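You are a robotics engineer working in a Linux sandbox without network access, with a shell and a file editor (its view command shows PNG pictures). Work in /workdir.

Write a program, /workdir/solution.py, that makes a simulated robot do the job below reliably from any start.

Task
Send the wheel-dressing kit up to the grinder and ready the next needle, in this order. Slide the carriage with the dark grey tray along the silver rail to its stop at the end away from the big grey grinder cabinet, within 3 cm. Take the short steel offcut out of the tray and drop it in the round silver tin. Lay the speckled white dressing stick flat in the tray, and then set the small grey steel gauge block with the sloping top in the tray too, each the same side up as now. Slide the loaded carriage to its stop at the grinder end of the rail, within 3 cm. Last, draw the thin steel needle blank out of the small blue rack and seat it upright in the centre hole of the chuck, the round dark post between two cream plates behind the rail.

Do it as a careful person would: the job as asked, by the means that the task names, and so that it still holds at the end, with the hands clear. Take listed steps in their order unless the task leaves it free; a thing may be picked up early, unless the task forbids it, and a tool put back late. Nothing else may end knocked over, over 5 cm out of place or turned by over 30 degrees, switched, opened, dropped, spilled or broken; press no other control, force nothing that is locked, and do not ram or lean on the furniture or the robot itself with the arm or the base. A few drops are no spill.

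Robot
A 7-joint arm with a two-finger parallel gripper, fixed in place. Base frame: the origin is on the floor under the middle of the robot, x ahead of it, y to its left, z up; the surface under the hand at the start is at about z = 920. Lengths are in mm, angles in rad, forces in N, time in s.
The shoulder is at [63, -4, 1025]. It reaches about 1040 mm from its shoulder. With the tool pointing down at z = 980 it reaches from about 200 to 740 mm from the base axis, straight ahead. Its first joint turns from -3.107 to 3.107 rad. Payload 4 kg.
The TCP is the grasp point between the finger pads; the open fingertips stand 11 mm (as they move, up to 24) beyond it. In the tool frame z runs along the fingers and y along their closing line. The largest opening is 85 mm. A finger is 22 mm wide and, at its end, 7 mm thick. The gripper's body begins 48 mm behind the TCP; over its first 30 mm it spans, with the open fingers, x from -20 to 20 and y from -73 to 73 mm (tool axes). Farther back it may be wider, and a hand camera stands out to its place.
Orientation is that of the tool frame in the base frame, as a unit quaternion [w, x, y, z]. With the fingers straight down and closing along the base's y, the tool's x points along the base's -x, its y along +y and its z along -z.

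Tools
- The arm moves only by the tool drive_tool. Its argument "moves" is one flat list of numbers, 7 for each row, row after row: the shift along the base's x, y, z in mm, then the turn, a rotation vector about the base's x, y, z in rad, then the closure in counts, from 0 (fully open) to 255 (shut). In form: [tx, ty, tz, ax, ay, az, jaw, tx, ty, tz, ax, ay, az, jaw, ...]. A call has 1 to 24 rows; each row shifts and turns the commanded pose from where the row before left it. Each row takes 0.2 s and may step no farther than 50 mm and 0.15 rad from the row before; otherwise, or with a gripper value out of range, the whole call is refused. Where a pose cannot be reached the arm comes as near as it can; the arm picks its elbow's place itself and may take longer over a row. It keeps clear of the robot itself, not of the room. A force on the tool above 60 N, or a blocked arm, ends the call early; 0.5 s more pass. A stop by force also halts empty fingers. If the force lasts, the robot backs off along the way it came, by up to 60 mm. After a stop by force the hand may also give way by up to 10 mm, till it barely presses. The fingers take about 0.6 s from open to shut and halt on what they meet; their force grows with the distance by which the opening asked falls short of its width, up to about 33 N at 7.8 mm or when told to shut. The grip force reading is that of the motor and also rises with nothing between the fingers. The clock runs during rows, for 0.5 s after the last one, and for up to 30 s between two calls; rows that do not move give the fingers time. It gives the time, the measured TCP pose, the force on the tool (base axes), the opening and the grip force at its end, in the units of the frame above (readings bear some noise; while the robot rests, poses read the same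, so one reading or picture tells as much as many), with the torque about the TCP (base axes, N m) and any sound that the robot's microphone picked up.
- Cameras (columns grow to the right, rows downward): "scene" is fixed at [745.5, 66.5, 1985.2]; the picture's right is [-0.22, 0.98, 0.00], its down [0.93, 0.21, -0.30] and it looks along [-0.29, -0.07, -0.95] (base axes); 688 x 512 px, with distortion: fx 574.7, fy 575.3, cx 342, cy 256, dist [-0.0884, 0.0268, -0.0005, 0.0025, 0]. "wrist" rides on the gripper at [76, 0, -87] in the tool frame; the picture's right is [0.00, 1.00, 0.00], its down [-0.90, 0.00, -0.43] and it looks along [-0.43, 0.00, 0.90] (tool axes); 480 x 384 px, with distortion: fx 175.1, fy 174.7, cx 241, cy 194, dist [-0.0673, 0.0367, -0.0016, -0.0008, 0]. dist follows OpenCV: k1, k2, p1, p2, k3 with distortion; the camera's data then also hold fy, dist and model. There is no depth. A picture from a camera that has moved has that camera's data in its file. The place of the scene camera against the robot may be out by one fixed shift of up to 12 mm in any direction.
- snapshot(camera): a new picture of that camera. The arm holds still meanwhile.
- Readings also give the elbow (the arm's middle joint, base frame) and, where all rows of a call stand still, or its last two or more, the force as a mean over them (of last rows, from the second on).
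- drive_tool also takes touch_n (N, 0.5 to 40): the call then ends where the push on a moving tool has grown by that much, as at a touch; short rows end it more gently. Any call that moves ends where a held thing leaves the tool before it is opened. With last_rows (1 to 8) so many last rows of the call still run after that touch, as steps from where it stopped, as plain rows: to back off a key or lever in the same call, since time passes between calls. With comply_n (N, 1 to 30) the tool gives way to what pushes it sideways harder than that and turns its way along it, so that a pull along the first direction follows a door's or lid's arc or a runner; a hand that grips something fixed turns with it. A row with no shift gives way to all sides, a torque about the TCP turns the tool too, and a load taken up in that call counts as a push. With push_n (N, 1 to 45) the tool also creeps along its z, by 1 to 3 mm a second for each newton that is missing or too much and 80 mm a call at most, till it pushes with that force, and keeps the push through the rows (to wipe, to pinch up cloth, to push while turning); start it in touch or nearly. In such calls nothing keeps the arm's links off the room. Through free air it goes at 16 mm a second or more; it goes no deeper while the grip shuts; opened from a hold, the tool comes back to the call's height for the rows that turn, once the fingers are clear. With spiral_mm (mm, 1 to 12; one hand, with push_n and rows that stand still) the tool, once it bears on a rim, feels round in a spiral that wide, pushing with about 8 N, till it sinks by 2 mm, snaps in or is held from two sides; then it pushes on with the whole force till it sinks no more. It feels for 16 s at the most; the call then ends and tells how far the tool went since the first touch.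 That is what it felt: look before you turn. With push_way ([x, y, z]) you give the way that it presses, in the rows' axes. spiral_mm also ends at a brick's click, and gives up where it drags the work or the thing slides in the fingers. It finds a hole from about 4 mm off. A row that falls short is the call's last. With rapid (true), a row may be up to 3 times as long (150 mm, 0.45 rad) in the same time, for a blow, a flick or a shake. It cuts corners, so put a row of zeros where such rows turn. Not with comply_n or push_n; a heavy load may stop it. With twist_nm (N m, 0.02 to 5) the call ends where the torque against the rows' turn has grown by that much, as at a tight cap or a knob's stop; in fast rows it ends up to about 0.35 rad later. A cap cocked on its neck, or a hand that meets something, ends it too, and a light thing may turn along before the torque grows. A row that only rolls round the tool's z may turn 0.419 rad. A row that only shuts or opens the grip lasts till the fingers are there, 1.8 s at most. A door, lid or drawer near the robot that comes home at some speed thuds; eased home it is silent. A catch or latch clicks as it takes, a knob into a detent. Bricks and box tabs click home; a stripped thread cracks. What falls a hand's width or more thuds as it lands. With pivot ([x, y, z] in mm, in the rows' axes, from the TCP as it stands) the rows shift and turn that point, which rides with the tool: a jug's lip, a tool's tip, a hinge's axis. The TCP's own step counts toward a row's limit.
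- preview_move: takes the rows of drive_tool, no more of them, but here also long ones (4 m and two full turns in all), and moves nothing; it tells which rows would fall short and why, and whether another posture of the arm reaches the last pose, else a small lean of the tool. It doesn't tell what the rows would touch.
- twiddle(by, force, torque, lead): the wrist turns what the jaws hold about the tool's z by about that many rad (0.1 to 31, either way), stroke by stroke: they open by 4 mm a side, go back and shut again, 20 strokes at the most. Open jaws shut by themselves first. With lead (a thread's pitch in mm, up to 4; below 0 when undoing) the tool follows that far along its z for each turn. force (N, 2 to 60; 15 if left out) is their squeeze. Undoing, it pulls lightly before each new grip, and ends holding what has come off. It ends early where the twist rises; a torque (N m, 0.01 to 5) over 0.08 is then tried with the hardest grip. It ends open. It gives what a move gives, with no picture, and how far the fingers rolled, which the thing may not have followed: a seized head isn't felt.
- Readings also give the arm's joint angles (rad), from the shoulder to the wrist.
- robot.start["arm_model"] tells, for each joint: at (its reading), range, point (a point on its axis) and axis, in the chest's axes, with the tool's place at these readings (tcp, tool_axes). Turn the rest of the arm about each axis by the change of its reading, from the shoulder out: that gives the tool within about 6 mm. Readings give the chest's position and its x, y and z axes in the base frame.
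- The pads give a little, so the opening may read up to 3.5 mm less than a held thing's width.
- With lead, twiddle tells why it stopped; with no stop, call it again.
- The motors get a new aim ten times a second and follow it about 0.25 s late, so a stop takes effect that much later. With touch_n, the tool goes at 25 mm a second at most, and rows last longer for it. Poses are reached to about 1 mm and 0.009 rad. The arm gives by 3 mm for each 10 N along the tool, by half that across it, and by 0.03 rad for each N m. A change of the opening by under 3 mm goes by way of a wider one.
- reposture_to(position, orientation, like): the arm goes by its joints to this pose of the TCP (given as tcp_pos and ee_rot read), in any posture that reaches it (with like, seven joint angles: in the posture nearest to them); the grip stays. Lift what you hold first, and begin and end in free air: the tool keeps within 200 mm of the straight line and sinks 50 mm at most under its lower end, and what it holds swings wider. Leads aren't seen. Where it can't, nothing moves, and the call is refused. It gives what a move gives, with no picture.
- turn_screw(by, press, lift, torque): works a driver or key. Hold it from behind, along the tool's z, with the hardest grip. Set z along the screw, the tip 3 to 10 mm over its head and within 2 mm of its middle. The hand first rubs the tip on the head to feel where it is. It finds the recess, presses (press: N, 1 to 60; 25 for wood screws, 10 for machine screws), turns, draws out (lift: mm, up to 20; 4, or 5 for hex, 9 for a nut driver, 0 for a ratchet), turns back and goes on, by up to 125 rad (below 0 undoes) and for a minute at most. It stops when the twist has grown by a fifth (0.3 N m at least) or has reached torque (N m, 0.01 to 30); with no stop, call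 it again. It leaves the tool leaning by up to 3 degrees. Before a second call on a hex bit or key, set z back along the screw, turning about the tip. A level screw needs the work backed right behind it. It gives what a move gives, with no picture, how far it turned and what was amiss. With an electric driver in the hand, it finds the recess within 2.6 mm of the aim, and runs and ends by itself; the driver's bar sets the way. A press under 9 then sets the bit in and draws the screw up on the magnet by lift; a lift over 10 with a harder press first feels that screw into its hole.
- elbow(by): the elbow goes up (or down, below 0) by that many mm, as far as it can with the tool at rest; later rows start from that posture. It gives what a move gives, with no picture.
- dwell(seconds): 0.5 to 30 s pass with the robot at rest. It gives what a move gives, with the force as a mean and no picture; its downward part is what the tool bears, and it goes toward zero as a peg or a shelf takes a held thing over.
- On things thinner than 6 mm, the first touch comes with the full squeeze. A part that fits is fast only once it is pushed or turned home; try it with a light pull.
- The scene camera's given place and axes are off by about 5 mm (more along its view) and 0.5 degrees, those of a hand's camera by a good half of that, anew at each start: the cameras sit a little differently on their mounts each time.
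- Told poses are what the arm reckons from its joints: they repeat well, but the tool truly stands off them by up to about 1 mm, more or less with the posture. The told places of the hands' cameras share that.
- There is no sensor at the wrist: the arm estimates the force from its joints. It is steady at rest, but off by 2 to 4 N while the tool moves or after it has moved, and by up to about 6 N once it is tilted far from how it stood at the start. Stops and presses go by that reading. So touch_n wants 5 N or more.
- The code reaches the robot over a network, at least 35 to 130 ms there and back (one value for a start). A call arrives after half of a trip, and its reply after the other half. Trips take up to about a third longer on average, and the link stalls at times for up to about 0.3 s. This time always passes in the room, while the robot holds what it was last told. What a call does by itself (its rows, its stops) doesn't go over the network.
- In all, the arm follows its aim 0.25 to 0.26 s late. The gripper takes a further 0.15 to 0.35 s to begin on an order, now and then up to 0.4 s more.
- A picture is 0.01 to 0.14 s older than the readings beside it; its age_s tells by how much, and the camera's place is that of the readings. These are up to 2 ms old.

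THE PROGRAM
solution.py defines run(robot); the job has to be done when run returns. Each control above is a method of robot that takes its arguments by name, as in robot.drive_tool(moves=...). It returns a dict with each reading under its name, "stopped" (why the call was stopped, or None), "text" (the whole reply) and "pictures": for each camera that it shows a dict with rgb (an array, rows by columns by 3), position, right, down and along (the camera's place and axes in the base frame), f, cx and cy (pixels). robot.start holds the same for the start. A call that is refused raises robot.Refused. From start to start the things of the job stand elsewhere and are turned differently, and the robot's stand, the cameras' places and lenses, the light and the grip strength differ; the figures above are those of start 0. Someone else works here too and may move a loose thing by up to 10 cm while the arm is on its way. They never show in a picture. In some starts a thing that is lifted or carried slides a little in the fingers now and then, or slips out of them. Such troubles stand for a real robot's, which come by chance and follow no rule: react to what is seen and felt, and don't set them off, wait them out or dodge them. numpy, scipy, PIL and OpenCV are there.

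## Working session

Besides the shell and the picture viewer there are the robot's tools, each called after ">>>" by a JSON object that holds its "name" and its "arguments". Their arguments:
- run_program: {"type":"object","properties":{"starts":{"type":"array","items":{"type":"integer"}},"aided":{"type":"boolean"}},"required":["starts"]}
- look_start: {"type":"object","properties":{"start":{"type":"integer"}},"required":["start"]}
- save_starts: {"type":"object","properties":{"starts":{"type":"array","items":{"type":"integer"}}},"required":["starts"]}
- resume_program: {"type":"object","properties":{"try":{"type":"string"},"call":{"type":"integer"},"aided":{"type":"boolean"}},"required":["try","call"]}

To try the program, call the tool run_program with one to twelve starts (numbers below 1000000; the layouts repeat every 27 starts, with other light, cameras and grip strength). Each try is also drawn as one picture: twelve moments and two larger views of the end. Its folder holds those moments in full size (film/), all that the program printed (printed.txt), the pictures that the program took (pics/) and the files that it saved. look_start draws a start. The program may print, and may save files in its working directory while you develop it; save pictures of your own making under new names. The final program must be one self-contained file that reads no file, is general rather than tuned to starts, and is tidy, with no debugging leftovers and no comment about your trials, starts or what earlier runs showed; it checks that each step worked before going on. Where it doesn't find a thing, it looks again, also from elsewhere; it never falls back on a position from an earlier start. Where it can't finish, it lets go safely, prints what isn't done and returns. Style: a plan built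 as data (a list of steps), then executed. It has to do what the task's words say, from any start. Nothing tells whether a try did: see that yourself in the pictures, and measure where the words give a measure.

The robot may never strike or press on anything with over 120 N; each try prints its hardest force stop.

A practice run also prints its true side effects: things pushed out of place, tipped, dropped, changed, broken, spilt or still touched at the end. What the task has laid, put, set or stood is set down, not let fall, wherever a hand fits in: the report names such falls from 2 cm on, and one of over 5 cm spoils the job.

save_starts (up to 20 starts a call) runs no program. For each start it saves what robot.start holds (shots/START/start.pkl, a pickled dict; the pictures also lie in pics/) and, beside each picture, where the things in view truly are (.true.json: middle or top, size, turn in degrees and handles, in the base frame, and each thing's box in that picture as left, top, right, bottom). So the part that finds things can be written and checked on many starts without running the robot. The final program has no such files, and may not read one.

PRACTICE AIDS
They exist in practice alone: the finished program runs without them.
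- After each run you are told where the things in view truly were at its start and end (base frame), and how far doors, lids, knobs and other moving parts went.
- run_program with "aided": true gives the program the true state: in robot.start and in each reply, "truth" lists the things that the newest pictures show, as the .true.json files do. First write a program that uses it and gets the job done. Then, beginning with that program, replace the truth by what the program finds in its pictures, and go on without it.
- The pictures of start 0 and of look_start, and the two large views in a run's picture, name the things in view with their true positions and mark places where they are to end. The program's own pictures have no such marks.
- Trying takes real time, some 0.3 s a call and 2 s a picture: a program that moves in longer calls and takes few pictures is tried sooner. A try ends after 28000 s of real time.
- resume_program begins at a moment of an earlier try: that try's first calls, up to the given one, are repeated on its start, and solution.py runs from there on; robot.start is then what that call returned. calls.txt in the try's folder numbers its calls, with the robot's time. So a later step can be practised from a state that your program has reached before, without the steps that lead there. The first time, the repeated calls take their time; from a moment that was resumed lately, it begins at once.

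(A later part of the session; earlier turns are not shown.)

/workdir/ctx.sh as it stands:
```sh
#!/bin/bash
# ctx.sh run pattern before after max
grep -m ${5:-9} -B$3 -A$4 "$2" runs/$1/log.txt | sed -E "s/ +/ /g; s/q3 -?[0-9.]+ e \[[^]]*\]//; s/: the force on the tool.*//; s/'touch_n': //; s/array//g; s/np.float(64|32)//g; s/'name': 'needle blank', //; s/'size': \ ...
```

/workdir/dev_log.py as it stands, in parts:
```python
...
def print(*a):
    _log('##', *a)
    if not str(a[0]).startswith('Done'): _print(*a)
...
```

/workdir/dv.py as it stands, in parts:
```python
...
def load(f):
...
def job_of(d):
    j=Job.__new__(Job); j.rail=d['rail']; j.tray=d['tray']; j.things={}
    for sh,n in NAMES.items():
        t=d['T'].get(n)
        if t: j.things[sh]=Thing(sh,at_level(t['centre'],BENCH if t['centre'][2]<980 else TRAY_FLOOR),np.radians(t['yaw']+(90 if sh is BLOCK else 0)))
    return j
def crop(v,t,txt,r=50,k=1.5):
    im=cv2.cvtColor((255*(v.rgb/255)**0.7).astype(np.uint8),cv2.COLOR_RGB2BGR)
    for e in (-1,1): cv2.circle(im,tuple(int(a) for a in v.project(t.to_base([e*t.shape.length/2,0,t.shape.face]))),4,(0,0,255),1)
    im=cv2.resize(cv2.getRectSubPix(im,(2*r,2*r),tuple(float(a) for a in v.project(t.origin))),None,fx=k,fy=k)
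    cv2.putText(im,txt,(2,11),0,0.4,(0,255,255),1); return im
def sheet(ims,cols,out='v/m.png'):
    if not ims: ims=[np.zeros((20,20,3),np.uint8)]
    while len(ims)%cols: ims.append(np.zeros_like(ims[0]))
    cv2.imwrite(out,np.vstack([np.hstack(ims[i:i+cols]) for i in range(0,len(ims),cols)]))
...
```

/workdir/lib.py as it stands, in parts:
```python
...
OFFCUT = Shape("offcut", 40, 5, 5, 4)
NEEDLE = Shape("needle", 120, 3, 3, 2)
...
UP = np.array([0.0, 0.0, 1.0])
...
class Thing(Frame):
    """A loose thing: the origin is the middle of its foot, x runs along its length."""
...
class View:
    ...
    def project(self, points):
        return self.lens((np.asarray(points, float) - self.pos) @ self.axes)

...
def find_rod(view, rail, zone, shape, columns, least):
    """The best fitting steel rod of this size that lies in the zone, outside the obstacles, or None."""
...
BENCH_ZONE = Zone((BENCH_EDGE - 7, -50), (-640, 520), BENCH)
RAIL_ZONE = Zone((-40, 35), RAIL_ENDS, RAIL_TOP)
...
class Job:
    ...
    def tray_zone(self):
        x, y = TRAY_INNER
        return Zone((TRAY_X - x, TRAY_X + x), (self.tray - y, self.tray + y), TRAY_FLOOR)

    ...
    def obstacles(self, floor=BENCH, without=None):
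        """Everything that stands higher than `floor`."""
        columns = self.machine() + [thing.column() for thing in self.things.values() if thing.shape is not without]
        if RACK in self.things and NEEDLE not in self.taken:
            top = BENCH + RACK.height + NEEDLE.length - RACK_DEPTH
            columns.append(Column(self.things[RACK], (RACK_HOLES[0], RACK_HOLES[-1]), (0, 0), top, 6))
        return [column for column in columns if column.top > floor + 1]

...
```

```bash
cd /workdir && awk '/check failed/{exit} {print}' runs/020_start45/log.txt | grep -v "saw \(rack\|dress\|gauge\|card\)" | tail -34 | sed -E "s/ +/ /g; s/q3 -?[0-9.]+ e \[[^]]*\]//; s/: the force on the tool.*//; s/'touch_n': //; s/ t [0-9.]+ p//" | cut -c1-130 | head -24; for r in 43 44; do ./ctx.sh 020_start$r "not fit" 4 0 1; done; grep -h "snap" runs/020_start47/log.txt | sed -n '14,24p' | tr '\n' ' '; echo;  grep -h "snap" runs/020_start48/log.txt | sed -n '14,24p' | tr '\n' ' '
```

```text
 saw offcut [477.5 9.9 920. ] 72 0.57 err [-1.5 -0.1]
104 drive 4 [ -3.4 -3.4 -55.5] 223 [452.6, -57.1, 1050.1] F [-0.1, 1.7, 1.6] w 10.8  
105 snap wrist
 saw offcut [477.8 10.5 920. ] 74 0.55 err [-1.2 0.5]
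 grasp [482.17 9.34 946.98] z [-0.28 0.08 -0.96] y [-0.27 -0.96 0. ] 58 [-0. -4.5 26.98] gap 19.2
106 drive 3 [0. 0. 0.] 81 [452.7, -56.8, 1050.3] F [0.0, 1.1, 1.6] w 58.3  
107 drive 16 [29.5 66.1 54.7] 81 [483.3, 9.7, 1104.2] F [-1.0, 1.0, 0.7] w 58.3  
108 drive 4 [ -1.1 -0.4 -112.2] 81 [481.4, 9.3, 991.9] F [1.6, 0.7, 2.1] w 58.3  
109 snap wrist
 saw offcut [476.6 9.2 920. ] 73 0.7 err [-2.4 -0.8]
110 drive 9 [ 0. 0. -42.2] 81 {8.0} [481.7, 9.3, 950.3] F [0.2, 1.3, 1.0] w 58.3  
111 drive 17 [ 0. 0. -16.6] 81 {6} [481.7, 9.4, 941.6] F [0.5, 0.4, 2.3] w 58.3  stopped in row 13
112 drive 6 [ 0. 0. -6.] 81 {6} [481.7, 9.3, 941.6] F [0.5, 0.8, 2.3] w 58.3  stopped in row 5
113 drive 1 [0. 0. 3.3] 81 [481.5, 9.5, 945.2] F [0.3, 1.2, -0.3] w 58.3  
114 drive 4 [0. 0. 0.] 255 [481.8, 9.3, 945.2] F [0.2, 1.6, 0.4] w 40.0  
115 drive 2 [ 0. 0. 20.] 255 [481.7, 9.3, 965.4] F [1.4, 0.4, -1.6] w 40.0  
116 drive 19 [ -83.1 -324.3 73.6] 255 [398.8, -316.2, 1037.6] F [0.3, 1.5, 1.1] w 40.0  
117 snap wrist ('offcut', [403.0, -317.0, 1015.0], 156.0, 88)
 saw tin [ 398.8 -315.2 920. ] 0 0.82 err [ 0.8 -0.2]
118 drive 16 [ 0. 0. -79.9] 255 {6} [398.8, -315.8, 958.1] F [-0.3, 0.6, 0.8] w 40.0  
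119 drive 3 [0. 0. 0.] 115 [398.8, -315.8, 958.3] F [0.2, 0.7, 0.5] w 42.8  
120 drive 4 [ 0. 0. 65.] 115 [399.3, -315.8, 1023.0] F [-0.1, 0.7, -2.2] w 42.8  
121 drive 4 [-69.9 17.1 62. ] 115 [328.8, -298.0, 1085.1] F [-0.7, 0.7, 0.0] w 42.8  
122 snap wrist
65 drive 4 [-13.7 29. -55.2] 223 [443.0, -24.0, 1050.1] F [0.0, -0.6, 1.3] w 10.8  
66 snap wrist
 saw rack [401.6 62.8 920. ] 1 0.81 err [ 1.6 -0.2]
 saw offcut [460. 47.1 920. ] 99 0.51 err [ 2. -1.9]
## drop the offcut in the tin: the hand does not fit around the offcut
57 drive 2 [ 0.1 -0.1 -9.8] 223 [444.5, 112.4, 1095.1] F [-0.4, 0.6, 1.0] w 10.9  
58 snap wrist
 saw rack [439.6 100.9 920. ] 180 0.84 err [-0.4 0.9]
 saw offcut [485.7 159.2 920. ] 89 0.68 err [-0.3 0.2]
## drop the offcut in the tin: the hand does not fit around the offcut
49 snap wrist 51 snap wrist 53 snap wrist 56 snap wrist 58 snap wrist 60 snap wrist 62 snap wrist 64 snap wrist 66 snap wrist 68 snap wrist 70 snap wrist 
51 snap wrist 53 snap wrist 55 snap wrist 58 snap wrist 61 snap wrist 63 snap wrist 65 snap wrist 68 snap wrist 70 snap wrist 72 snap wrist 74 snap wrist 
```

```bash
cd /workdir && cat > t9.py <<'E'
from dv import *
import glob
ims=[]
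for r,name,lo in (('43','steel offcut',50),('47','steel offcut',50),('48','steel offcut',50),('44','angle gauge block',110),('47','angle gauge block',200)):
    C=[]
    for f in sorted(glob.glob('runs/020_start%s/v*.pkl'%r)):
        d=pickle.load(open(f,'rb'))
        if d['cam']=='wrist' and int(f[-7:-4])>lo: C.append((np.array(d['pic']['position']),f))
    c=np.array(d['T'][name]['centre']); C.sort(key=lambda a:np.linalg.norm((a[0]-c)[:2]))
    two=[C[0],next(a for a in C if np.linalg.norm(a[0]-C[0][0])>40)]
    for p,f in two:
        d=load(f); ims.append(crop(d['view'],Thing(OFFCUT._replace(length=400),c,0),r+' '+f[-7:-4]+str((p-c).astype(int)),r=45,k=3))
    print(r,d['T'][name])
sheet(ims[::2]+ims[1::2],5)
E
python3 t9.py
```

```text
43 {'name': 'steel offcut', 'centre': [458.0, 49.0, 922.0], 'size': [5.0, 5.0, 40.0], 'yaw': -165.0, 'tilt': 90, 'foot_top_z': [919.0, 926.0]}
47 {'name': 'steel offcut', 'centre': [506.0, 184.0, 923.0], 'size': [5.0, 5.0, 40.0], 'yaw': 2.0, 'tilt': 90, 'foot_top_z': [920.0, 925.0]}
48 {'name': 'steel offcut', 'centre': [584.0, 122.0, 987.0], 'size': [5.0, 5.0, 40.0], 'yaw': 1.0, 'tilt': 90, 'foot_top_z': [983.0, 990.0]}
44 {'name': 'angle gauge block', 'centre': [488.0, 389.0, 950.0], 'size': [30.0, 60.0, 24.0], 'yaw': -72.0, 'tilt': 90, 'foot_top_z': [920.0, 980.0]}
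47 {'name': 'angle gauge block', 'centre': [461.0, 261.0, 935.0], 'size': [30.0, 60.0, 24.0], 'yaw': 38.0, 'tilt': 90, 'foot_top_z': [920.0, 950.0]}
```

View /workdir/v/m.png

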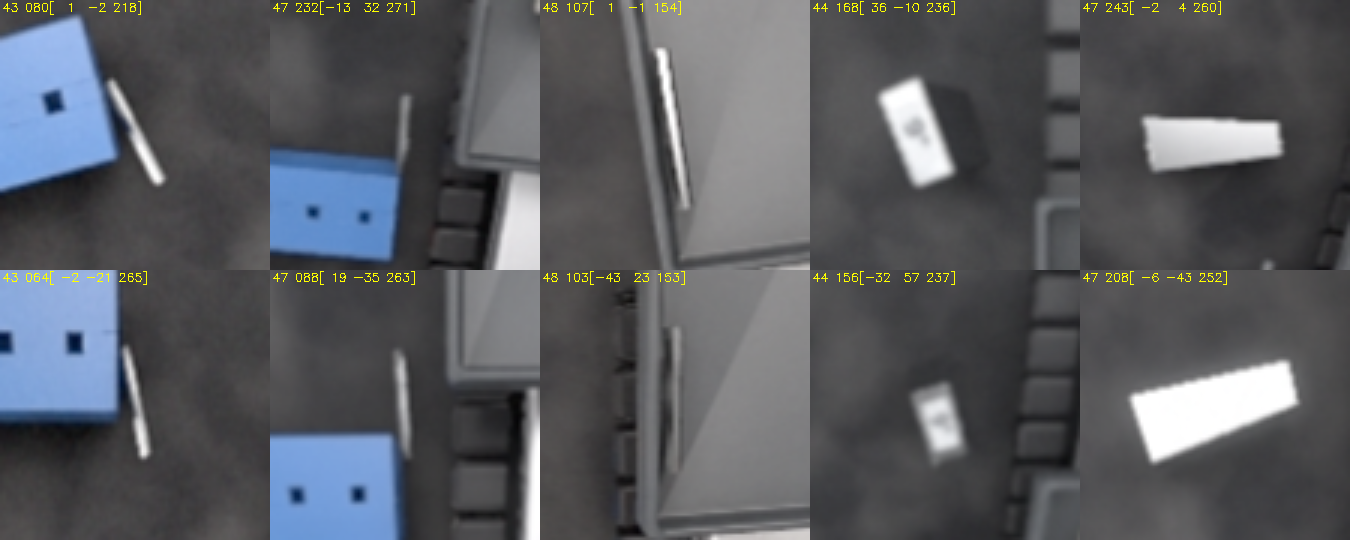

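```bash
cd /workdir && cat > t12.py <<'E'
from dv import *
import glob,sys,lib
from multiprocessing import Pool
GROW=[4]
_cc=lib.column_corners
lib.column_corners=lambda c,lo,hi,g:_cc(c,lo,hi,GROW[0])
def work(a):
    r,f=a; d=load(f); j=job_of(d); j.taken={NEEDLE:1}; v=d['view']; c=np.array(END[r]); out=[]
    for zn,zone in (('B',BENCH_ZONE),('T',j.tray_zone()),('R',RAIL_ZONE._replace(xs=(-58,35)))):
        for vn,g,cols in (('m0',0,j.obstacles(zone.floor)),('m-3',-3,j.obstacles(zone.floor))):
            GROW[0]=g; t=find_rod(v,j.rail,zone,OFFCUT,cols,0.25)
            if t: out.append((vn,zn,np.linalg.norm(v.project(t.origin+UP*2.5)-v.project(c))<5,float(t.score),r,f,t))
    return out
END={'43':[458,49,922],'44':[486,159,923],'47':[506,184,923],'48':[584,122,987]}
if __name__=='__main__':
    A=[]
    for r in END:
        seen=set()
        for f in sorted(glob.glob('runs/020_start%s/v*.pkl'%r)):
            d=pickle.load(open(f,'rb')); key=tuple((np.array(d['pic']['position'])/40).round())
            if d['cam']=='wrist' and 44<int(f[-7:-4])<(130 if r>'45' else 82) and key not in seen: seen.add(key); A.append((r,f))
    R=sum(Pool(2).map(work,A),[]); print(len(A))
    for vn in ('m0','m-3'):
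        for r in END: print(vn,r,'true',sorted([round(x[3],2) for x in R if x[0]==vn and x[2] and x[4]==r])[::-1])
        for zn in 'BTR': print(vn,zn,'false',sorted([round(x[3],2) for x in R if x[0]==vn and not x[2] and x[1]==zn])[::-1][:22])
    F=sorted([x for x in R if x[0]=='m0' and not x[2]],key=lambda x:-x[3])[:18]
    sheet([crop(load(x[5])['view'],x[6],'%s %s %.2f'%(x[4],x[1],x[3])) for x in F],9)
E
time python3 t12.py
```

```text
82
m0 43 true [0.59, 0.57, 0.56, 0.5, 0.38]
m0 44 true [0.74, 0.7, 0.68]
m0 47 true [0.46, 0.46, 0.44, 0.36, 0.32]
m0 48 true [0.53, 0.35, 0.34]
m0 B false [0.48, 0.47, 0.46, 0.45, 0.41, 0.4, 0.39, 0.38, 0.35, 0.35, 0.34, 0.33, 0.33, 0.32, 0.32, 0.31, 0.31, 0.3, 0.3, 0.3, 0.29, 0.29]
m0 T false [0.77, 0.46, 0.41, 0.39, 0.37, 0.33, 0.3]
m0 R false [0.48, 0.46, 0.46, 0.46, 0.45, 0.44, 0.43, 0.42, 0.41, 0.41, 0.41, 0.41, 0.4, 0.4, 0.4, 0.4, 0.4, 0.39, 0.39, 0.39, 0.39, 0.39]
m-3 43 true [0.6, 0.58, 0.58, 0.48, 0.44]
m-3 44 true [0.74, 0.7, 0.68]
m-3 47 true [0.49, 0.48, 0.46, 0.44, 0.36]
m-3 48 true [0.53, 0.35, 0.34]
m-3 B false [0.48, 0.47, 0.46, 0.45, 0.44, 0.41, 0.4, 0.39, 0.39, 0.38, 0.37, 0.35, 0.35, 0.35, 0.34, 0.33, 0.32, 0.32, 0.32, 0.32, 0.31, 0.3]
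m-3 T false [0.77, 0.46, 0.41, 0.39, 0.37, 0.33, 0.32, 0.32, 0.25]
m-3 R false [0.48, 0.46, 0.46, 0.46, 0.45, 0.44, 0.44, 0.43, 0.42, 0.41, 0.41, 0.41, 0.41, 0.4, 0.4, 0.4, 0.4, 0.4, 0.39, 0.39, 0.39, 0.39]
real	1m12.222s
user	2m9.258s
sys	0m2.404s
```

View /workdir/v/m.png

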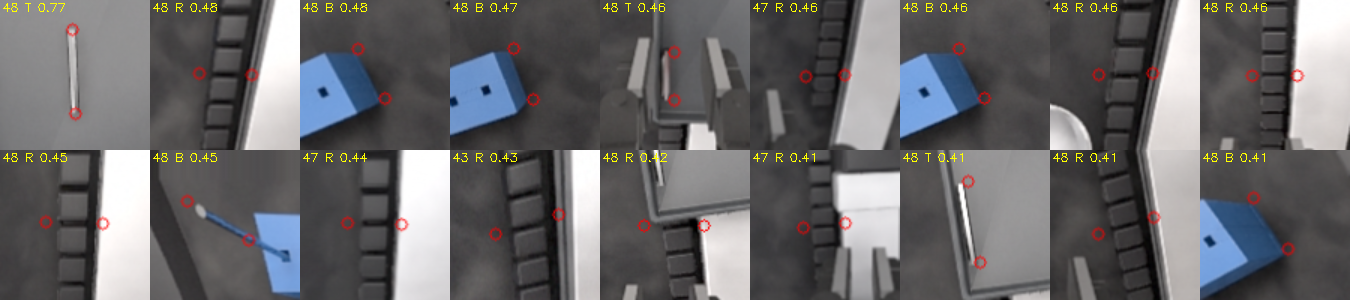

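```bash
cd /workdir && wc -l src/*.py && cat src/00_head.py src/10_geometry.py src/20_camera.py
```

```text
   68 src/00_head.py
  145 src/10_geometry.py
  113 src/20_camera.py
  359 src/30_find.py
  175 src/40_arm.py
  360 src/50_job.py
  446 src/60_steps.py
 1666 total
"""Send the wheel-dressing kit up to the grinder and seat the next needle.

The job is the list PLAN at the end of this file: each step has an action and a check.
Lengths are in mm, angles in rad, forces in N.
"""
from collections import namedtuple
from functools import lru_cache
from itertools import chain, product

import cv2
import numpy as np
from scipy import ndimage
from scipy.optimize import least_squares
from scipy.spatial.transform import Rotation

# ---------------------------------------------------------------- dimensions

BENCH = 920.0

# The machine, in the rail's frame: x across the rail from its middle, away from the
# robot; y along the rail from the chuck, away from the grinder.
BENCH_EDGE = -313.0
CHAIN_X = -56.0
RAIL_TOP = BENCH + 42
RAIL_HALF = 30.0
RAIL_ENDS = (-660.0, 310.0)
AWAY, TO_GRINDER = 1, -1
STOPS = {AWAY: 83.0, TO_GRINDER: -517.0}
TRAY_X = -4.0
TRAY_FLOOR = BENCH + 64
TRAY_RIM = BENCH + 73
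TRAY_INNER = np.array([52.0, 114.0])
TRAY_OUTER = np.array([56.0, 118.0])
CHUCK_X = 100.0
CHUCK_TOP = BENCH + 119
SCREW_RING = 18.0
PLATE_Y = 55.0
PLATE_TOP = BENCH + 124

# Loose things. `face` is the mean height of the top face.
Shape = namedtuple("Shape", "name length width height face")
RACK = Shape("rack", 100, 40, 45, 45)
TIN = Shape("tin", 80, 80, 50, 50)
STICK = Shape("dressing stick", 150, 25, 25, 25)
CARDS = Shape("card pack", 85, 20, 70, 70)
BLOCK = Shape("gauge block", 60, 30, 24, 18)
OFFCUT = Shape("offcut", 40, 5, 5, 4)
NEEDLE = Shape("needle", 120, 3, 3, 2)
NEEDLE_PART = NEEDLE._replace(length=56)
RACK_HOLES = (-36.0, -12.0, 12.0, 36.0)
RACK_DEPTH = 39.0

# The hand, in the tool's frame.
FINGER_HALF = 11.0
FINGER_THICK = 7.0
WIDE_OPEN = 85.0
KNUCKLE_HOLES = {WIDE_OPEN: [[19.5, 29.58, -57.19], [19.5, 23.97, -63.78]],
                 43.0: [[19.5, 20.1, -52.1], [19.5, 17.6, -60.3]]}
MOUNT_PLAY = np.array([1.7, 1.7, 3.3, 0.005, 0.005, 0.005])

TRAVEL_Z = BENCH + 185
UP = np.array([0.0, 0.0, 1.0])


class Setback(Exception):
    """A step went wrong; it may be tried again."""


# ---------------------------------------------------------------- geometry

def unit(vector):
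    return vector / np.linalg.norm(vector, axis=-1, keepdims=True)


def turn(rotvec):
    return Rotation.from_rotvec(rotvec).as_matrix()


def rotvec(rot):
    return Rotation.from_matrix(rot).as_rotvec()


def heading(yaw):
    return np.array([np.cos(yaw), np.sin(yaw), 0.0])


def wrap(angle, period=2 * np.pi):
    return (angle + period / 2) % period - period / 2


def lattice(*axes):
    return np.stack(np.meshgrid(*axes, indexing="ij"), -1).reshape(-1, len(axes)).astype(float)


def spread(low, high, step):
    return np.linspace(low, high, int(np.ceil(abs(high - low) / step)) + 1)


def at_level(point, z):
    return np.array([point[0], point[1], z], float)


def extend_to(start, points, z):
    """Where the lines from `start` through the points meet the level z."""
    way = np.asarray(points, float) - start
    return start + way * (z - start[2]) / way[..., 2:]


def tool_rot(yaw, pitch=0.0, cant=0.0):
    """Fingers down, the camera towards `yaw`; `pitch` leans the hand to the camera's side."""
    return turn(UP * yaw) @ turn([cant, 0, 0]) @ turn([0, pitch, 0]) @ np.diag([1.0, -1.0, -1.0])


class Frame:
    """A level frame: an origin, and a turn about the vertical."""

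    def __init__(self, origin, yaw):
        self.origin = np.array(origin, float)
        self.yaw = float(yaw)
        self.axes = turn(UP * yaw)

    def to_base(self, local):
        return self.origin + np.asarray(local, float) @ self.axes.T

    def to_local(self, points):
        return (np.asarray(points, float) - self.origin) @ self.axes


class Thing(Frame):
    """A loose thing: the origin is the middle of its foot, x runs along its length."""

    def __init__(self, shape, origin, yaw, score=1.0):
        super().__init__(origin, yaw)
        self.shape = shape
        self.score = score

    def points(self, step=6.0, grow=0.0):
        x, y = self.shape.length / 2 + grow, self.shape.width / 2 + grow
        return self.to_base(lattice(spread(-x, x, step), spread(-y, y, step), [0, self.shape.height]))

    def agrees(self, other):
        """Whether another sighting shows the thing at the same place."""
        along, across, _ = abs(self.to_local(other.origin))
        return along < 9 and across < 6 and abs(wrap(other.yaw - self.yaw, np.pi)) < 0.12

    def column(self):
        shape, top = self.shape, self.origin[2] + self.shape.height
        x, y = shape.length / 2, shape.width / 2
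        if shape is TIN:
            return Column(self, (0, 0), (0, 0), top, x)
        return Column(self, (-x, x), (-y, y), top, 9 if shape is CARDS else 0)


# An obstacle: a rectangle in a frame, grown by `margin`, solid up to `top`.
Column = namedtuple("Column", "frame xs ys top margin", defaults=[0])
# A level place to search: a rectangle in the rail's frame.
Zone = namedtuple("Zone", "xs ys floor")
# A needle anywhere in space.
Rod = namedtuple("Rod", "middle way score")


def column_corners(column, low, high, grow):
    grown = np.array([-1, 1]) * (column.margin + grow)
    return column.frame.to_base(lattice(np.sort(column.xs) + grown, np.sort(column.ys) + grown,
                                        np.array([low, high]) - column.frame.origin[2]))


def clearance(points, columns, least=60.0):
    """The distance between the points and the obstacles, up to `least`; below 0 inside one."""
    for column in columns:
        near = points[points[:, 2] < column.top + max(least, 0)]
        limits = np.array([column.xs, column.ys], float)
        out = abs(column.frame.to_local(near)[:, :2] - limits.mean(1)) - np.ptp(limits, axis=1) / 2
        beside = np.linalg.norm(np.maximum(out, 0), axis=1) + np.minimum(out.max(1), 0) - column.margin
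        above = near[:, 2] - column.top
        gaps = np.where((beside > 0) & (above > 0), np.hypot(beside, above), np.maximum(beside, above))
        least = gaps.min(initial=least)
    return least


def nearby(point, columns, reach=300.0):
    return [column for column in columns if clearance(point[None], [column], reach) < reach]


def finger_reach(width):
    """How far the fingertips stand beyond the TCP at this opening."""
    return float(np.interp(width, [0, 18, 30, 42, 55, 65, 85], [23.7, 24, 23.3, 22, 20, 17.8, 11]))


def hand_boxes(width):
    """The hand as boxes (x, y and z ranges) in the tool's frame; the first ones are in its camera's view."""
    tip, pad = finger_reach(width), width / 2
    finger = [((-11, 11), (pad, pad + FINGER_THICK), (tip - 40, tip)),
              ((-9, 9), (pad, pad + 14), (tip - 40, tip - 22)),
              ((-14, 14), (pad, pad + 31), (tip - 62, tip - 42)),
              ((-20, 20), (pad / 2, pad + 14), (-75, tip - 42)),
              ((-14, 14), (pad / 2, pad / 2 + 50), (-75, tip - 62)),
              ((-14, 14), (30, 64 + pad / 5), (-95, tip - 80))]
    mirrored = [(xs, (-ys[1], -ys[0]), zs) for xs, ys, zs in finger]
    palm = [((-17, 17), (-22, 22), (-62, -48)), ((-30, 30), (-40, 40), (-95, -60))]
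    behind = [((-46, 46), (-46, 46), (-330, -95)),
              ((40, 92), (-20, 20), (-115, -78)),
              ((40, 85), (-47, 47), (-190, -140))]
    return finger + mirrored + palm, behind


@lru_cache(maxsize=None)
def hand_points(width):
    near, behind = hand_boxes(width)
    return np.vstack([lattice(*[spread(*span, step) for span in box])
                      for boxes, step in ((near, 9), (behind, 16)) for box in boxes])


# ---------------------------------------------------------------- cameras

class View:
    """One picture with its camera; `mount` corrects the told camera pose."""

    def __init__(self, pic, mount=None):
        self.rgb = np.asarray(pic["rgb"], np.float32)
        self.grey = self.rgb.mean(2)
        self.pos = np.array(pic["position"], float)
        self.axes = np.stack([pic["right"], pic["down"], pic["along"]], 1).astype(float)
        self.focal = np.array([pic["f"], pic.get("fy", pic["f"])], float)
        self.centre = np.array([pic["cx"], pic["cy"]], float)
        self.dist = np.array(pic.get("dist", np.zeros(5)), float)
        self.open = np.ones(self.grey.shape, np.float32)
        if mount is not None:
            self.pos = self.pos + self.axes @ mount[:3]
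            self.axes = self.axes @ turn(mount[3:])

    def lens(self, local):
        """Pixels of points given in the camera's axes."""
        depth = np.maximum(local[..., 2], 1e-3)
        x, y = np.clip(local[..., 0] / depth, -9, 9), np.clip(local[..., 1] / depth, -9, 9)
        k1, k2, p1, p2, k3 = self.dist
        r = np.minimum(x * x + y * y, 4.0)
        gain = 1 + r * (k1 + r * (k2 + r * k3))
        u = x * gain + 2 * p1 * x * y + p2 * (r + 2 * x * x)
        v = y * gain + p1 * (r + 2 * y * y) + 2 * p2 * x * y
        return np.stack([u, v], -1) * self.focal + self.centre

    def project(self, points):
        return self.lens((np.asarray(points, float) - self.pos) @ self.axes)

    def ray(self, pixel):
        local = np.append((np.asarray(pixel) - self.centre) / self.focal, 1.0)
        for _ in range(10):
            local[:2] += (pixel - self.lens(local)) / self.focal
        return unit(self.axes @ local)

    def at_height(self, points, z):
        """Where the lines of sight through the points meet the level z."""
        return extend_to(self.pos, points, z)

    def sample(self, image, points):
        """The image's values at points in space."""
        return pick_pixels(image, self.project(points))

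    def hide(self, points):
        """Mask out the convex body with these points."""
        hull = cv2.convexHull(np.round(self.project(points)).astype(np.int32))
        cv2.fillConvexPoly(self.open, hull, 0)
        cv2.polylines(self.open, [hull], True, 0, 3)

    def sees(self, points):
        uv = self.project(points)
        inside = ((uv > 1) & (uv < np.array(self.grey.shape[::-1]) - 2)).all(-1)
        return inside & (pick_pixels(self.open, uv) > 0.99)

    def tone(self, blur):
        """Log brightness: its differences do not depend on the exposure."""
        return np.log(cv2.GaussianBlur(self.grey, (0, 0), blur) + 8)


def pick_pixels(image, uv):
    flat = uv.reshape(-1, 2)
    values = ndimage.map_coordinates(image, [flat[:, 1], flat[:, 0]], order=1, mode="nearest")
    return values.reshape(uv.shape[:-1])


def dark_spots(grey, radius, blur):
    """How much darker each pixel is than the whole ring around it, 0 to 1."""
    ring = np.zeros((2 * radius + 1,) * 2, np.uint8)
    cv2.circle(ring, (radius, radius), radius, 1, 1)
    smooth = cv2.GaussianBlur(grey, (0, 0), blur)
    return np.clip(1 - (smooth + 2) / (cv2.erode(smooth, ring) + 2), 0, 1)


def spot_centre(grey, uv, radius):
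    """The middle of the dark spot at `uv`, to a fraction of a pixel."""
    rows, cols = np.mgrid[-radius:radius + 1, -radius:radius + 1]
    reach = np.hypot(rows, cols)
    uv = np.array(uv, float)
    for _ in range(4):
        patch = cv2.getRectSubPix(grey, reach.shape, tuple(uv))
        around = np.median(patch[abs(reach - radius) < 0.6])
        depth = max(around - patch[reach < radius / 2].min(), 1.0)
        weight = np.clip((around - patch) / depth - 0.3, 0, 0.4) * (reach < radius) + 1e-9
        uv += np.array([(weight * cols).sum(), (weight * rows).sum()]) / weight.sum()
    return uv


def calibrate_mount(view, tcp, rot, opening):
    """The hand camera's mounting error, from the pairs of holes in the gripper's knuckles, or None."""
    pairs = np.array(KNUCKLE_HOLES[opening])[:, None] * [[1, -1, 1], [1, 1, 1]]
    holes = (tcp + pairs @ rot.T - view.pos) @ view.axes
    shifts = lattice(*[spread(-5 * play, 5 * play, 0.5) for play in MOUNT_PLAY[:3]])
    uv = view.lens(holes - shifts[:, None, None])
    spots = cv2.dilate(dark_spots(view.grey, 10, 1.4), np.ones((3, 3)))
    shown = (uv[..., 1] < view.grey.shape[0] - 8).all(2)
    scores = (pick_pixels(spots, uv).min(2) - 0.25) * shown
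    best = np.argmax(scores.sum(1) - 0.005 * ((shifts / MOUNT_PLAY[:3]) ** 2).sum(1))
    good = scores[best] > 0
    if not good[0]:
        return None
    smooth = cv2.GaussianBlur(view.grey, (0, 0), 1.0)
    seen = np.array([spot_centre(smooth, p, 10) for p in uv[best, good].reshape(-1, 2)])

    def misfit(mount):
        pixels = view.lens((holes[good] - mount[:3]) @ turn(mount[3:]))
        return np.r_[(pixels.ravel() - seen.ravel()) / 0.15, mount / MOUNT_PLAY]

    return least_squares(misfit, np.r_[shifts[best], 0, 0, 0], x_scale=MOUNT_PLAY).x
```

```bash
cd /workdir && cat src/30_find.py
```

```text
# ---------------------------------------------------------------- finding things in a picture

def rail_samples(view, frame, xs, ys, image):
    """The image on a grid at the rail's height; NaN where it is not seen."""
    points = frame.to_base(lattice(xs, ys, [RAIL_TOP])).reshape(len(xs), len(ys), 3)
    return np.where(view.sees(points), view.sample(image, points), np.nan)


def find_rail(view):
    """A frame on the long bright band of the rail's width, or None."""
    tone, xs, ys = view.tone(1.0), np.arange(250.0, 1000, 3), np.arange(-900.0, 900, 15)
    best, most = None, 20
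    for yaw in np.radians(np.arange(-40, 40.1, 1.0)):
        grid = rail_samples(view, Frame(np.zeros(3), yaw), xs, ys, tone)
        inside = np.min([np.roll(grid, k, 0) for k in (-9, 0, 9)], 0)
        outside = np.max([np.roll(grid, k, 0) for k in (-13, 15)], 0)
        votes = np.nansum(np.clip(inside - outside, 0, 1.2), 1)
        if votes.max() > most:
            best, most = Frame(heading(yaw) * xs[votes.argmax()], yaw), votes.max()
    return best


def refine_rail(views, rail):
    """Fit the frame to the rail's far edge, as the hand's camera sees it."""
    xs, ys = RAIL_HALF + np.arange(-35, 35, 0.25), spread(RAIL_ENDS[0] + 40, RAIL_ENDS[1] - 40, 6)
    edge = []
    for view in views:
        grid = rail_samples(view, rail, xs, ys, cv2.GaussianBlur(view.grey, (0, 0), 0.7))
        fall = np.nan_to_num(grid[:-12] - grid[12:])
        good = (fall.max(0) > 35) & (abs(ys - rail.to_local(view.pos)[1]) < 200) & ~np.isnan(grid).any(0)
        edge += list(zip(xs[fall.argmax(0) + 6][good], ys[good]))
    if len(edge) < 30:
        return None
    x, y = np.array(edge).T
    offset, slope = least_squares(lambda line: line[0] + line[1] * y - x, [np.median(x), 0], loss="soft_l1").x
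    if np.median(abs(offset + slope * y - x)) > 2:
        return None
    return Frame(rail.to_base([offset - RAIL_HALF, 0, 0]), rail.yaw - np.arctan(slope))


def find_chuck(view, rail):
    """The rail's frame, moved along to the middle of the two cream plates, or None."""
    tone, ys = view.tone(1.0), np.arange(-700, 700, 1.0)

    def shade(offsets, percent):
        local = lattice(CHUCK_X + np.linspace(-25, 25, 7), offsets, [PLATE_TOP])
        points = rail.to_base(local + ys[:, None, None] * [0, 1, 0])
        return np.percentile(np.where(view.sees(points), view.sample(tone, points), np.nan), percent, axis=1)

    scores = []
    for middle in (-PLATE_Y, PLATE_Y):
        beside = np.fmin(shade([middle - 12], 50), shade([middle + 12], 50))
        scores.append(shade([middle - 4, middle, middle + 4], 15) - beside)
    scores = np.nan_to_num(np.min(scores, 0))
    if scores.max() < 0.6:
        return None
    return Frame(rail.to_base([0, ys[scores.argmax()], 0]), rail.yaw)


def find_tray(view, rail):
    """Where along the rail the tray's middle is, from the stretch of rail that it hides, or None."""
    ys = np.arange(RAIL_ENDS[0] + 5, RAIL_ENDS[1] - 5, 0.5)
    shade = np.percentile(rail_samples(view, rail, np.linspace(-24, 24, 13), ys, view.grey), 15, axis=0)
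    eye = rail.to_local(view.pos)
    shade[abs(ys - eye[1]) > 1.3 * (eye[2] - RAIL_TOP)] = np.nan
    if np.isfinite(shade).sum() < 200:
        return None
    dim, bright = np.nanpercentile(shade, [10, 95])
    dark = np.nan_to_num(np.clip((0.6 * dim + 0.4 * bright - shade) / 20, -1, 1))
    total = np.cumsum(dark) * 0.5
    stretch = (eye[2] - RAIL_TOP) / (eye[2] - TRAY_RIM)
    low, high = ys - TRAY_OUTER[1], ys + TRAY_OUTER[1]
    low = np.minimum(low, eye[1] + (low - eye[1]) * stretch)
    high = np.maximum(high, eye[1] + (high - eye[1]) * stretch)

    def darkness(start, end):
        return np.interp(end, ys, total) - np.interp(start, ys, total)

    ends = np.array([darkness(low, low + 12) - darkness(low - 12, low),
                     darkness(high - 12, high) - darkness(high, high + 12)])
    best = np.argmax(darkness(low, high) + ends.sum(0))
    if bright < 1.5 * dim or darkness(low, high)[best] < 50 or ends[:, best].max() < 14:
        return None
    return ys[best]


def find_bore(view, guess, reach):
    """The mouth of the chuck's centre hole, a dark spot amid three bright screws, or None."""
    radius = round(4.5 * view.focal[0] / np.linalg.norm(guess - view.pos)) + 1
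    points = guess + lattice(spread(-reach, reach, 0.7), spread(-reach, reach, 0.7), [0])
    screws = np.array([heading(angle) * SCREW_RING for angle in np.arange(36) * np.pi / 18]).reshape(3, 12, 3)
    tone = view.tone(radius / 3)
    ring = view.sample(tone, points[:, None, None] + screws)
    shine = np.clip(ring - np.median(ring, (1, 2), keepdims=True), 0, 0.3).mean(1).max(1) / 0.3
    scores = view.sample(dark_spots(view.grey, radius, 0.8), points) * shine * view.sees(points)
    if scores.max() < 0.2:
        return None
    pixel = spot_centre(cv2.GaussianBlur(view.grey, (0, 0), 0.6), view.project(points[scores.argmax()]), radius)
    return view.at_height(view.pos + view.ray(pixel), guess[2])


def outline(shape):
    """The four sides of a shape, each a list of (outward direction, points on it)."""
    if shape is TIN:
        angles = np.arange(32).reshape(4, 8) * np.pi / 16
        return [[(a, heading(a)[None] * shape.width / 2) for a in side] for side in angles]
    x, y = shape.length / 2, shape.width / 2
    along, across = spread(-0.9 * x, 0.9 * x, max(3, x / 7)), spread(-0.6 * y, 0.6 * y, y / 3)
    return [[(0, lattice([x], across, [0]))], [(np.pi, lattice([-x], across, [0]))],
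            [(np.pi / 2, lattice(along, [y], [0]))], [(-np.pi / 2, lattice(along, [-y], [0]))]]


class EdgeMap:
    """A picture's edges, laid on level grids at the heights of a shape's top and foot."""

    def __init__(self, view, image, frame, zone, shape, step):
        self.step = step
        self.border = int(np.hypot(shape.length, shape.width) / 2 / step) + 2
        self.xs, self.ys = np.arange(*zone.xs, step), np.arange(*zone.ys, step)
        xs, ys = (axis[0] + step * np.arange(-self.border, len(axis) + self.border) for axis in (self.xs, self.ys))
        eye = frame.to_local(view.pos)
        self.to_eye = np.float32(np.meshgrid(eye[0] - xs, eye[1] - ys, indexing="ij"))
        slopes = np.gradient(image)
        self.levels = []
        for z in (zone.floor + shape.face, zone.floor):
            points = frame.to_base(lattice(xs, ys, [z])).reshape(len(xs), len(ys), 3)
            uv = view.project(points)
            down, right = (pick_pixels(slope, uv) for slope in slopes)
            rise = right * np.array(np.gradient(uv[..., 0])) + down * np.array(np.gradient(uv[..., 1]))
            seen = view.sees(points)
            rise *= seen * np.hypot(down, right) / (np.hypot(*rise) + 1e-9)
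            self.levels.append((np.float32(rise), np.float32(seen)))

    def falling(self, angle):
        """How clearly the picture darkens towards `angle`, 0 to 1, and where that can be seen."""
        c, s = float(np.cos(angle)), float(np.sin(angle))
        top, foot = (-(c * x + s * y) - abs(c * y - s * x) for (x, y), _ in self.levels)
        facing = c * self.to_eye[0] + s * self.to_eye[1] > 0
        fall = np.maximum(np.maximum(top, foot * facing), 0)
        return fall / (fall + 0.06), self.levels[0][1]

    def shifted(self, grid, offset):
        i, j = self.border + np.round(offset[:2] / self.step).astype(int)
        return grid[i:i + len(self.xs), j:j + len(self.ys)]

    def match(self, shape, yaw, blind):
        """How well the outline fits at each place, 0 to 1; `blind` sides may be out of sight."""
        weakness, hidden, axes = 0, 0, turn(UP * yaw)
        for side in outline(shape):
            clear, seen, count = 0, 0, 0
            for angle, points in side:
                fall, visible = self.falling(angle + yaw)
                for offset in points @ axes.T:
                    clear = clear + self.shifted(fall, offset)
                    seen = seen + self.shifted(visible, offset)
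                    count += 1
            shown = seen > 0.3 * count
            weakness = weakness + shown * (seen + 0.5) / (clear + 0.02 * count)
            hidden = hidden + ~shown
        return (hidden <= blind) * (4 - hidden) / np.maximum(weakness, 1)


def best_fit(view, image, rail, zone, shape, step, yaws, blind):
    edges = EdgeMap(view, image, rail, zone, shape, step)
    best = None
    for yaw in [0.0] if shape is TIN else yaws:
        scores = edges.match(shape, yaw, blind)
        i, j = np.unravel_index(scores.argmax(), scores.shape)
        if best is None or scores[i, j] > best.score:
            best = Thing(shape, rail.to_base([edges.xs[i], edges.ys[j], zone.floor]), rail.yaw + yaw, scores[i, j])
    return best


def best_rod(view, image, rail, zone, shape, columns, step, yaws):
    """The best line of a rod's length that is darker or brighter than both its sides."""
    middle = rail.to_base([np.mean(zone.xs), np.mean(zone.ys), zone.floor + shape.width / 2])
    half = np.array([np.ptp(zone.xs), np.ptp(zone.ys)]) / 2
    xs, ys = (np.arange(-size, size, step) for size in half + shape.length / 2 + 15)
    points = middle + lattice(xs, ys, [0]).reshape(len(xs), len(ys), 3) @ rail.axes.T
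    within = (abs(xs) < half[0])[:, None] & (abs(ys) < half[1])
    free = np.uint8(view.sees(points) & (rail.to_local(points)[..., 0] > BENCH_EDGE + 6))
    for column in columns:
        corners = column_corners(column, middle[2], min(column.top, view.pos[2] - 30), 4)
        shadow = ((view.at_height(corners, middle[2]) - middle) @ rail.axes[:, :2] - [xs[0], ys[0]]) / step
        cv2.fillConvexPoly(free, cv2.convexHull(np.int32(shadow[:, ::-1].round())), 0)
    flat = np.float32(np.dstack([view.sample(image, points), free, within]))

    def moved(grid, along=0.0, across=0.0):
        return np.roll(grid, (round(along / step), round(across / step)), (0, 1))

    def mean_along(grid, length):
        return cv2.blur(grid, (1, round(length / step) | 1))

    best = None
    for yaw in yaws:
        axes = turn(UP * yaw)[:2, :2]
        reach = abs(axes.T) @ half + [shape.length / 2 + 15, 10]
        first = (-axes @ reach - [xs[0], ys[0]]) / step
        shade, seen, wanted = cv2.split(cv2.warpAffine(
            flat, np.c_[axes[::-1, ::-1], first[::-1]], tuple(np.int32(2 * reach[::-1] / step).tolist()),
            flags=cv2.INTER_LINEAR | cv2.WARP_INVERSE_MAP))
        shade, flank = mean_along(shade, 5), shape.width / 2 + 2.5
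        left, right = moved(shade, 0, flank), moved(shade, 0, -flank)
        lines = [moved(shade, 0, k * (shape.width / 2 - 1)) for k in (-1, 0, 1)]
        contrast = np.sqrt(sum(np.maximum((line - left) * (line - right), 0) for line in lines) / 3)
        contrast = np.maximum(contrast - 0.025, 0) / (contrast + 0.06 + abs(left - right) / 2)
        quarters = mean_along(contrast * seen, shape.length / 4)
        quarters = [moved(quarters, k * shape.length / 8) for k in (-3, -1, 1, 3)]
        beyond = cv2.dilate(mean_along(np.where(seen > 0.5, contrast, 0.25), 8), np.ones((1, round(9 / step) | 1)))
        beyond = np.maximum(*[moved(beyond, k * (shape.length / 2 + 7)) for k in (-1, 1)])
        scores = wanted * (np.minimum.reduce(quarters) / 2 + sum(quarters) / 8 - beyond * (shape is not NEEDLE_PART))
        peak = np.unravel_index(scores.argmax(), scores.shape)
        if best is None or scores[peak] > best.score:
            place = middle + rail.axes[:, :2] @ axes @ (np.array(peak) * step - reach)
            best = Thing(shape, at_level(place, zone.floor), rail.yaw + yaw, scores[peak])
    return best


def zone_around(rail, point, reach):
    x, y, z = rail.to_local(point)
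    return Zone((x - reach, x + reach), (y - reach, y + reach), z)


def visible_part(view, rail, zone):
    """The part of the zone that the view shows from not too far aside, or None."""
    local = lattice(spread(*zone.xs, 10), spread(*zone.ys, 10), [zone.floor])
    way = rail.to_base(local) - view.pos
    local = local[view.sees(rail.to_base(local)) & (np.hypot(way[:, 0], way[:, 1]) < -1.3 * way[:, 2])]
    if len(local) == 0 or np.ptp(local[:, :2], axis=0).min() < 5:
        return None
    return Zone(*zip(local.min(0)[:2], local.max(0)[:2]), zone.floor)


def blueness(view):
    smooth = cv2.GaussianBlur(view.rgb, (0, 0), 0.8)
    return np.clip(smooth[..., 2] - 1.35 * smooth[..., 0], 0, None) / 50


def looks_right(view, rail, thing):
    """The stick must be speckled white, and the block must not be a link of the dark cable chain."""
    x, y = thing.shape.length * 0.42, thing.shape.width * 0.28
    face = thing.to_base(lattice(spread(-x, x, 1), spread(-y, y, 1), [thing.shape.face]))
    shade = view.sample(view.grey, face[view.sees(face)])
    specks, dim, light = np.percentile(shade, [2, 25, 70]) if len(shade) else (0, 0, 0)
    if thing.shape is STICK:
        return light > 110 and dim > 0.72 * light and specks < 0.92 * light
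    return thing.shape is not BLOCK or dim > 65 or rail.to_local(thing.origin)[0] < CHAIN_X - 14


def find_thing(view, rail, zone, shape, least, blind=0):
    """The best fitting thing of this shape in the zone, or None."""
    zone = visible_part(view, rail, zone)
    if zone is None:
        return None
    image = blueness(view) if shape is RACK else view.tone(0.8)
    step = min(1.5, shape.width / 6)
    twist = 3.5 * step / shape.length
    rough = best_fit(view, image, rail, zone, shape, step, np.arange(0, np.pi, twist), blind)
    yaws = rough.yaw - rail.yaw + twist * np.linspace(-1, 1, 11)
    thing = best_fit(view, image, rail, zone_around(rail, rough.origin, 3), shape, 0.4, yaws, blind)
    return thing if thing.score > least and looks_right(view, rail, thing) else None


def find_rod(view, rail, zone, shape, columns, least):
    """The best fitting steel rod of this size that lies in the zone, outside the obstacles, or None."""
    zone = visible_part(view, rail, zone)
    if zone is None:
        return None
    image, twist = view.tone(0.6), 3.5 / shape.length
    off_edges = 0.15 * (zone.floor == RAIL_TOP)
    yaws = np.arange(off_edges - np.pi / 2, np.pi / 2 - off_edges, twist)
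    rough = best_rod(view, image, rail, zone, shape, columns, 1.0, yaws)
    yaws = rough.yaw - rail.yaw + twist * np.linspace(-1, 1, 11)
    rod = best_rod(view, image, rail, zone_around(rail, rough.origin, 4), shape, columns, 0.5, yaws)
    return rod if rod.score > least else None


def ridge(view, points, axis):
    """How much a needle through the points would differ in colour from both its sides, 0 to 1."""
    aside = unit(np.cross(points - view.pos, axis))
    uv = view.project(points)
    step = view.project(points + aside) - uv
    smooth = cv2.split(np.log(cv2.GaussianBlur(view.rgb, (0, 0), 0.6) + 15))
    left, *lines, right = (np.array([pick_pixels(colour, uv + offset * step) for colour in smooth])
                           for offset in (-3.8, -1.1, 0, 1.1, 3.8))
    contrast = np.sqrt(np.maximum(((lines - left) * (lines - right)).mean(1), 0)).mean(0)
    return view.sees(points) * contrast / (contrast + 0.18)


def find_upright(views, mouths):
    """The needle that stands in one of these holes: (hole, place at its mouth, way up, score)."""
    heights = np.arange(6.0, 79, 1.5)[:, None]
    leans = lattice(spread(-0.066, 0.066, 0.006), spread(-0.066, 0.066, 0.006), [0])
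    best = None
    for mouth in mouths:
        starts = mouth + leans * RACK_DEPTH / 2
        points = starts[:, None] + heights * (leans + UP)[:, None]
        scores = np.mean([ridge(view, points, UP).mean(1) for view in views], 0)
        k = scores.argmax()
        if best is None or scores[k] > best[3]:
            best = mouth, starts[k], unit(leans[k] + UP), scores[k]
    return best


def best_needle(views, pairs):
    """The needle that fits the pictures best, on any of the lines through these pairs of points."""
    ways, steps = unit(pairs[:, 1:] - pairs[:, :1]), np.arange(-120.0, 121, 2)
    points = pairs.mean(1, keepdims=True) + steps[:, None] * ways
    shown = np.sort([ridge(view, points, ways) for view in views], 0)
    total = np.cumsum(shown[:-1].mean(0) * (points[..., 2] > BENCH - 6), 1)
    count, margin = NEEDLE.length // 2, 10
    first = np.arange(margin, len(steps) - count - margin)

    def mean(start, end):
        return (total[:, first + end] - total[:, first + start]) / (end - start)

    ends = mean(0, 4) - mean(-4, 0) + mean(count - 4, count) - mean(count, count + 4)
    scores = mean(0, count) + 0.1 * ends - 0.6 * np.maximum(mean(-margin, -1), mean(count + 1, count + margin))
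    line, start = np.unravel_index(scores.argmax(), scores.shape)
    return Rod(points[line, first[start] + 1:][:count].mean(0), ways[line, 0], scores[line, start])


def fit_needle(views, part):
    """The needle in space, given a part of it as the first picture shows it, laid on a level."""
    ends = part.to_base(np.outer([-0.5, 0.5], [part.shape.length, 0, 0]) + UP * NEEDLE.width / 2)
    heights = lattice(*[spread(BENCH - 2, BENCH + 90, 2)] * 2)
    rod = best_needle(views, views[0].at_height(ends, heights[..., None]))
    for step in (3, 3, 1.5, 1.5, 0.8, 0.4):
        aside = unit(np.cross(UP, rod.way))
        moves = lattice(*[[0, -step, step]] * 4).reshape(-1, 2, 2) @ [aside, np.cross(rod.way, aside)]
        rod = best_needle(views, rod.middle + np.outer([-0.5, 0.5], rod.way) * NEEDLE.length + moves)
    return rod


def find_tip(view, rail, tip):
    """A point on the line of sight to the hanging needle's end, seen dark against the rail, or None."""
    sight = unit(tip - view.pos)
    aside = unit(np.cross(sight, UP))
    along = np.cross(aside, sight)
    ups, sides = np.arange(-25, 25, 0.1), np.arange(-9, 9, 0.2)
    points = tip + ups[:, None, None] * along + sides[:, None] * aside
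    on_rail = abs(rail.to_local(view.at_height(points, RAIL_TOP))[..., 0]) < RAIL_HALF - 3
    ups, points = ups[on_rail.all(1)], points[on_rail.all(1)]
    if len(ups) < 60:
        return None
    shade = view.sample(cv2.GaussianBlur(view.grey, (0, 0), 0.6), points)
    dark = 1 - shade / np.median(shade, axis=1, keepdims=True)
    near = abs(sides - sides[dark[-30:].mean(0).argmax()]) < 2.5
    depth = dark[:, near].mean(1)
    end = np.argmin(np.cumsum(depth - depth[-30:].mean() / 2))
    if depth[-30:].mean() < 0.08 or not 15 < end < len(ups) - 30:
        return None
    end = np.argmin(np.cumsum(depth - depth[end + 15:end + 45].mean() / 2))
    profile = dark[end + 10:end + 70].mean(0)
    weight = near * np.clip(profile / profile[near].max() - 0.25, 0, 0.4)
    rounding = NEEDLE.width / 2 * abs(sight[2]) * np.pi / 4
    return tip + (ups[end] + rounding) * along + (weight @ sides) / weight.sum() * aside
```

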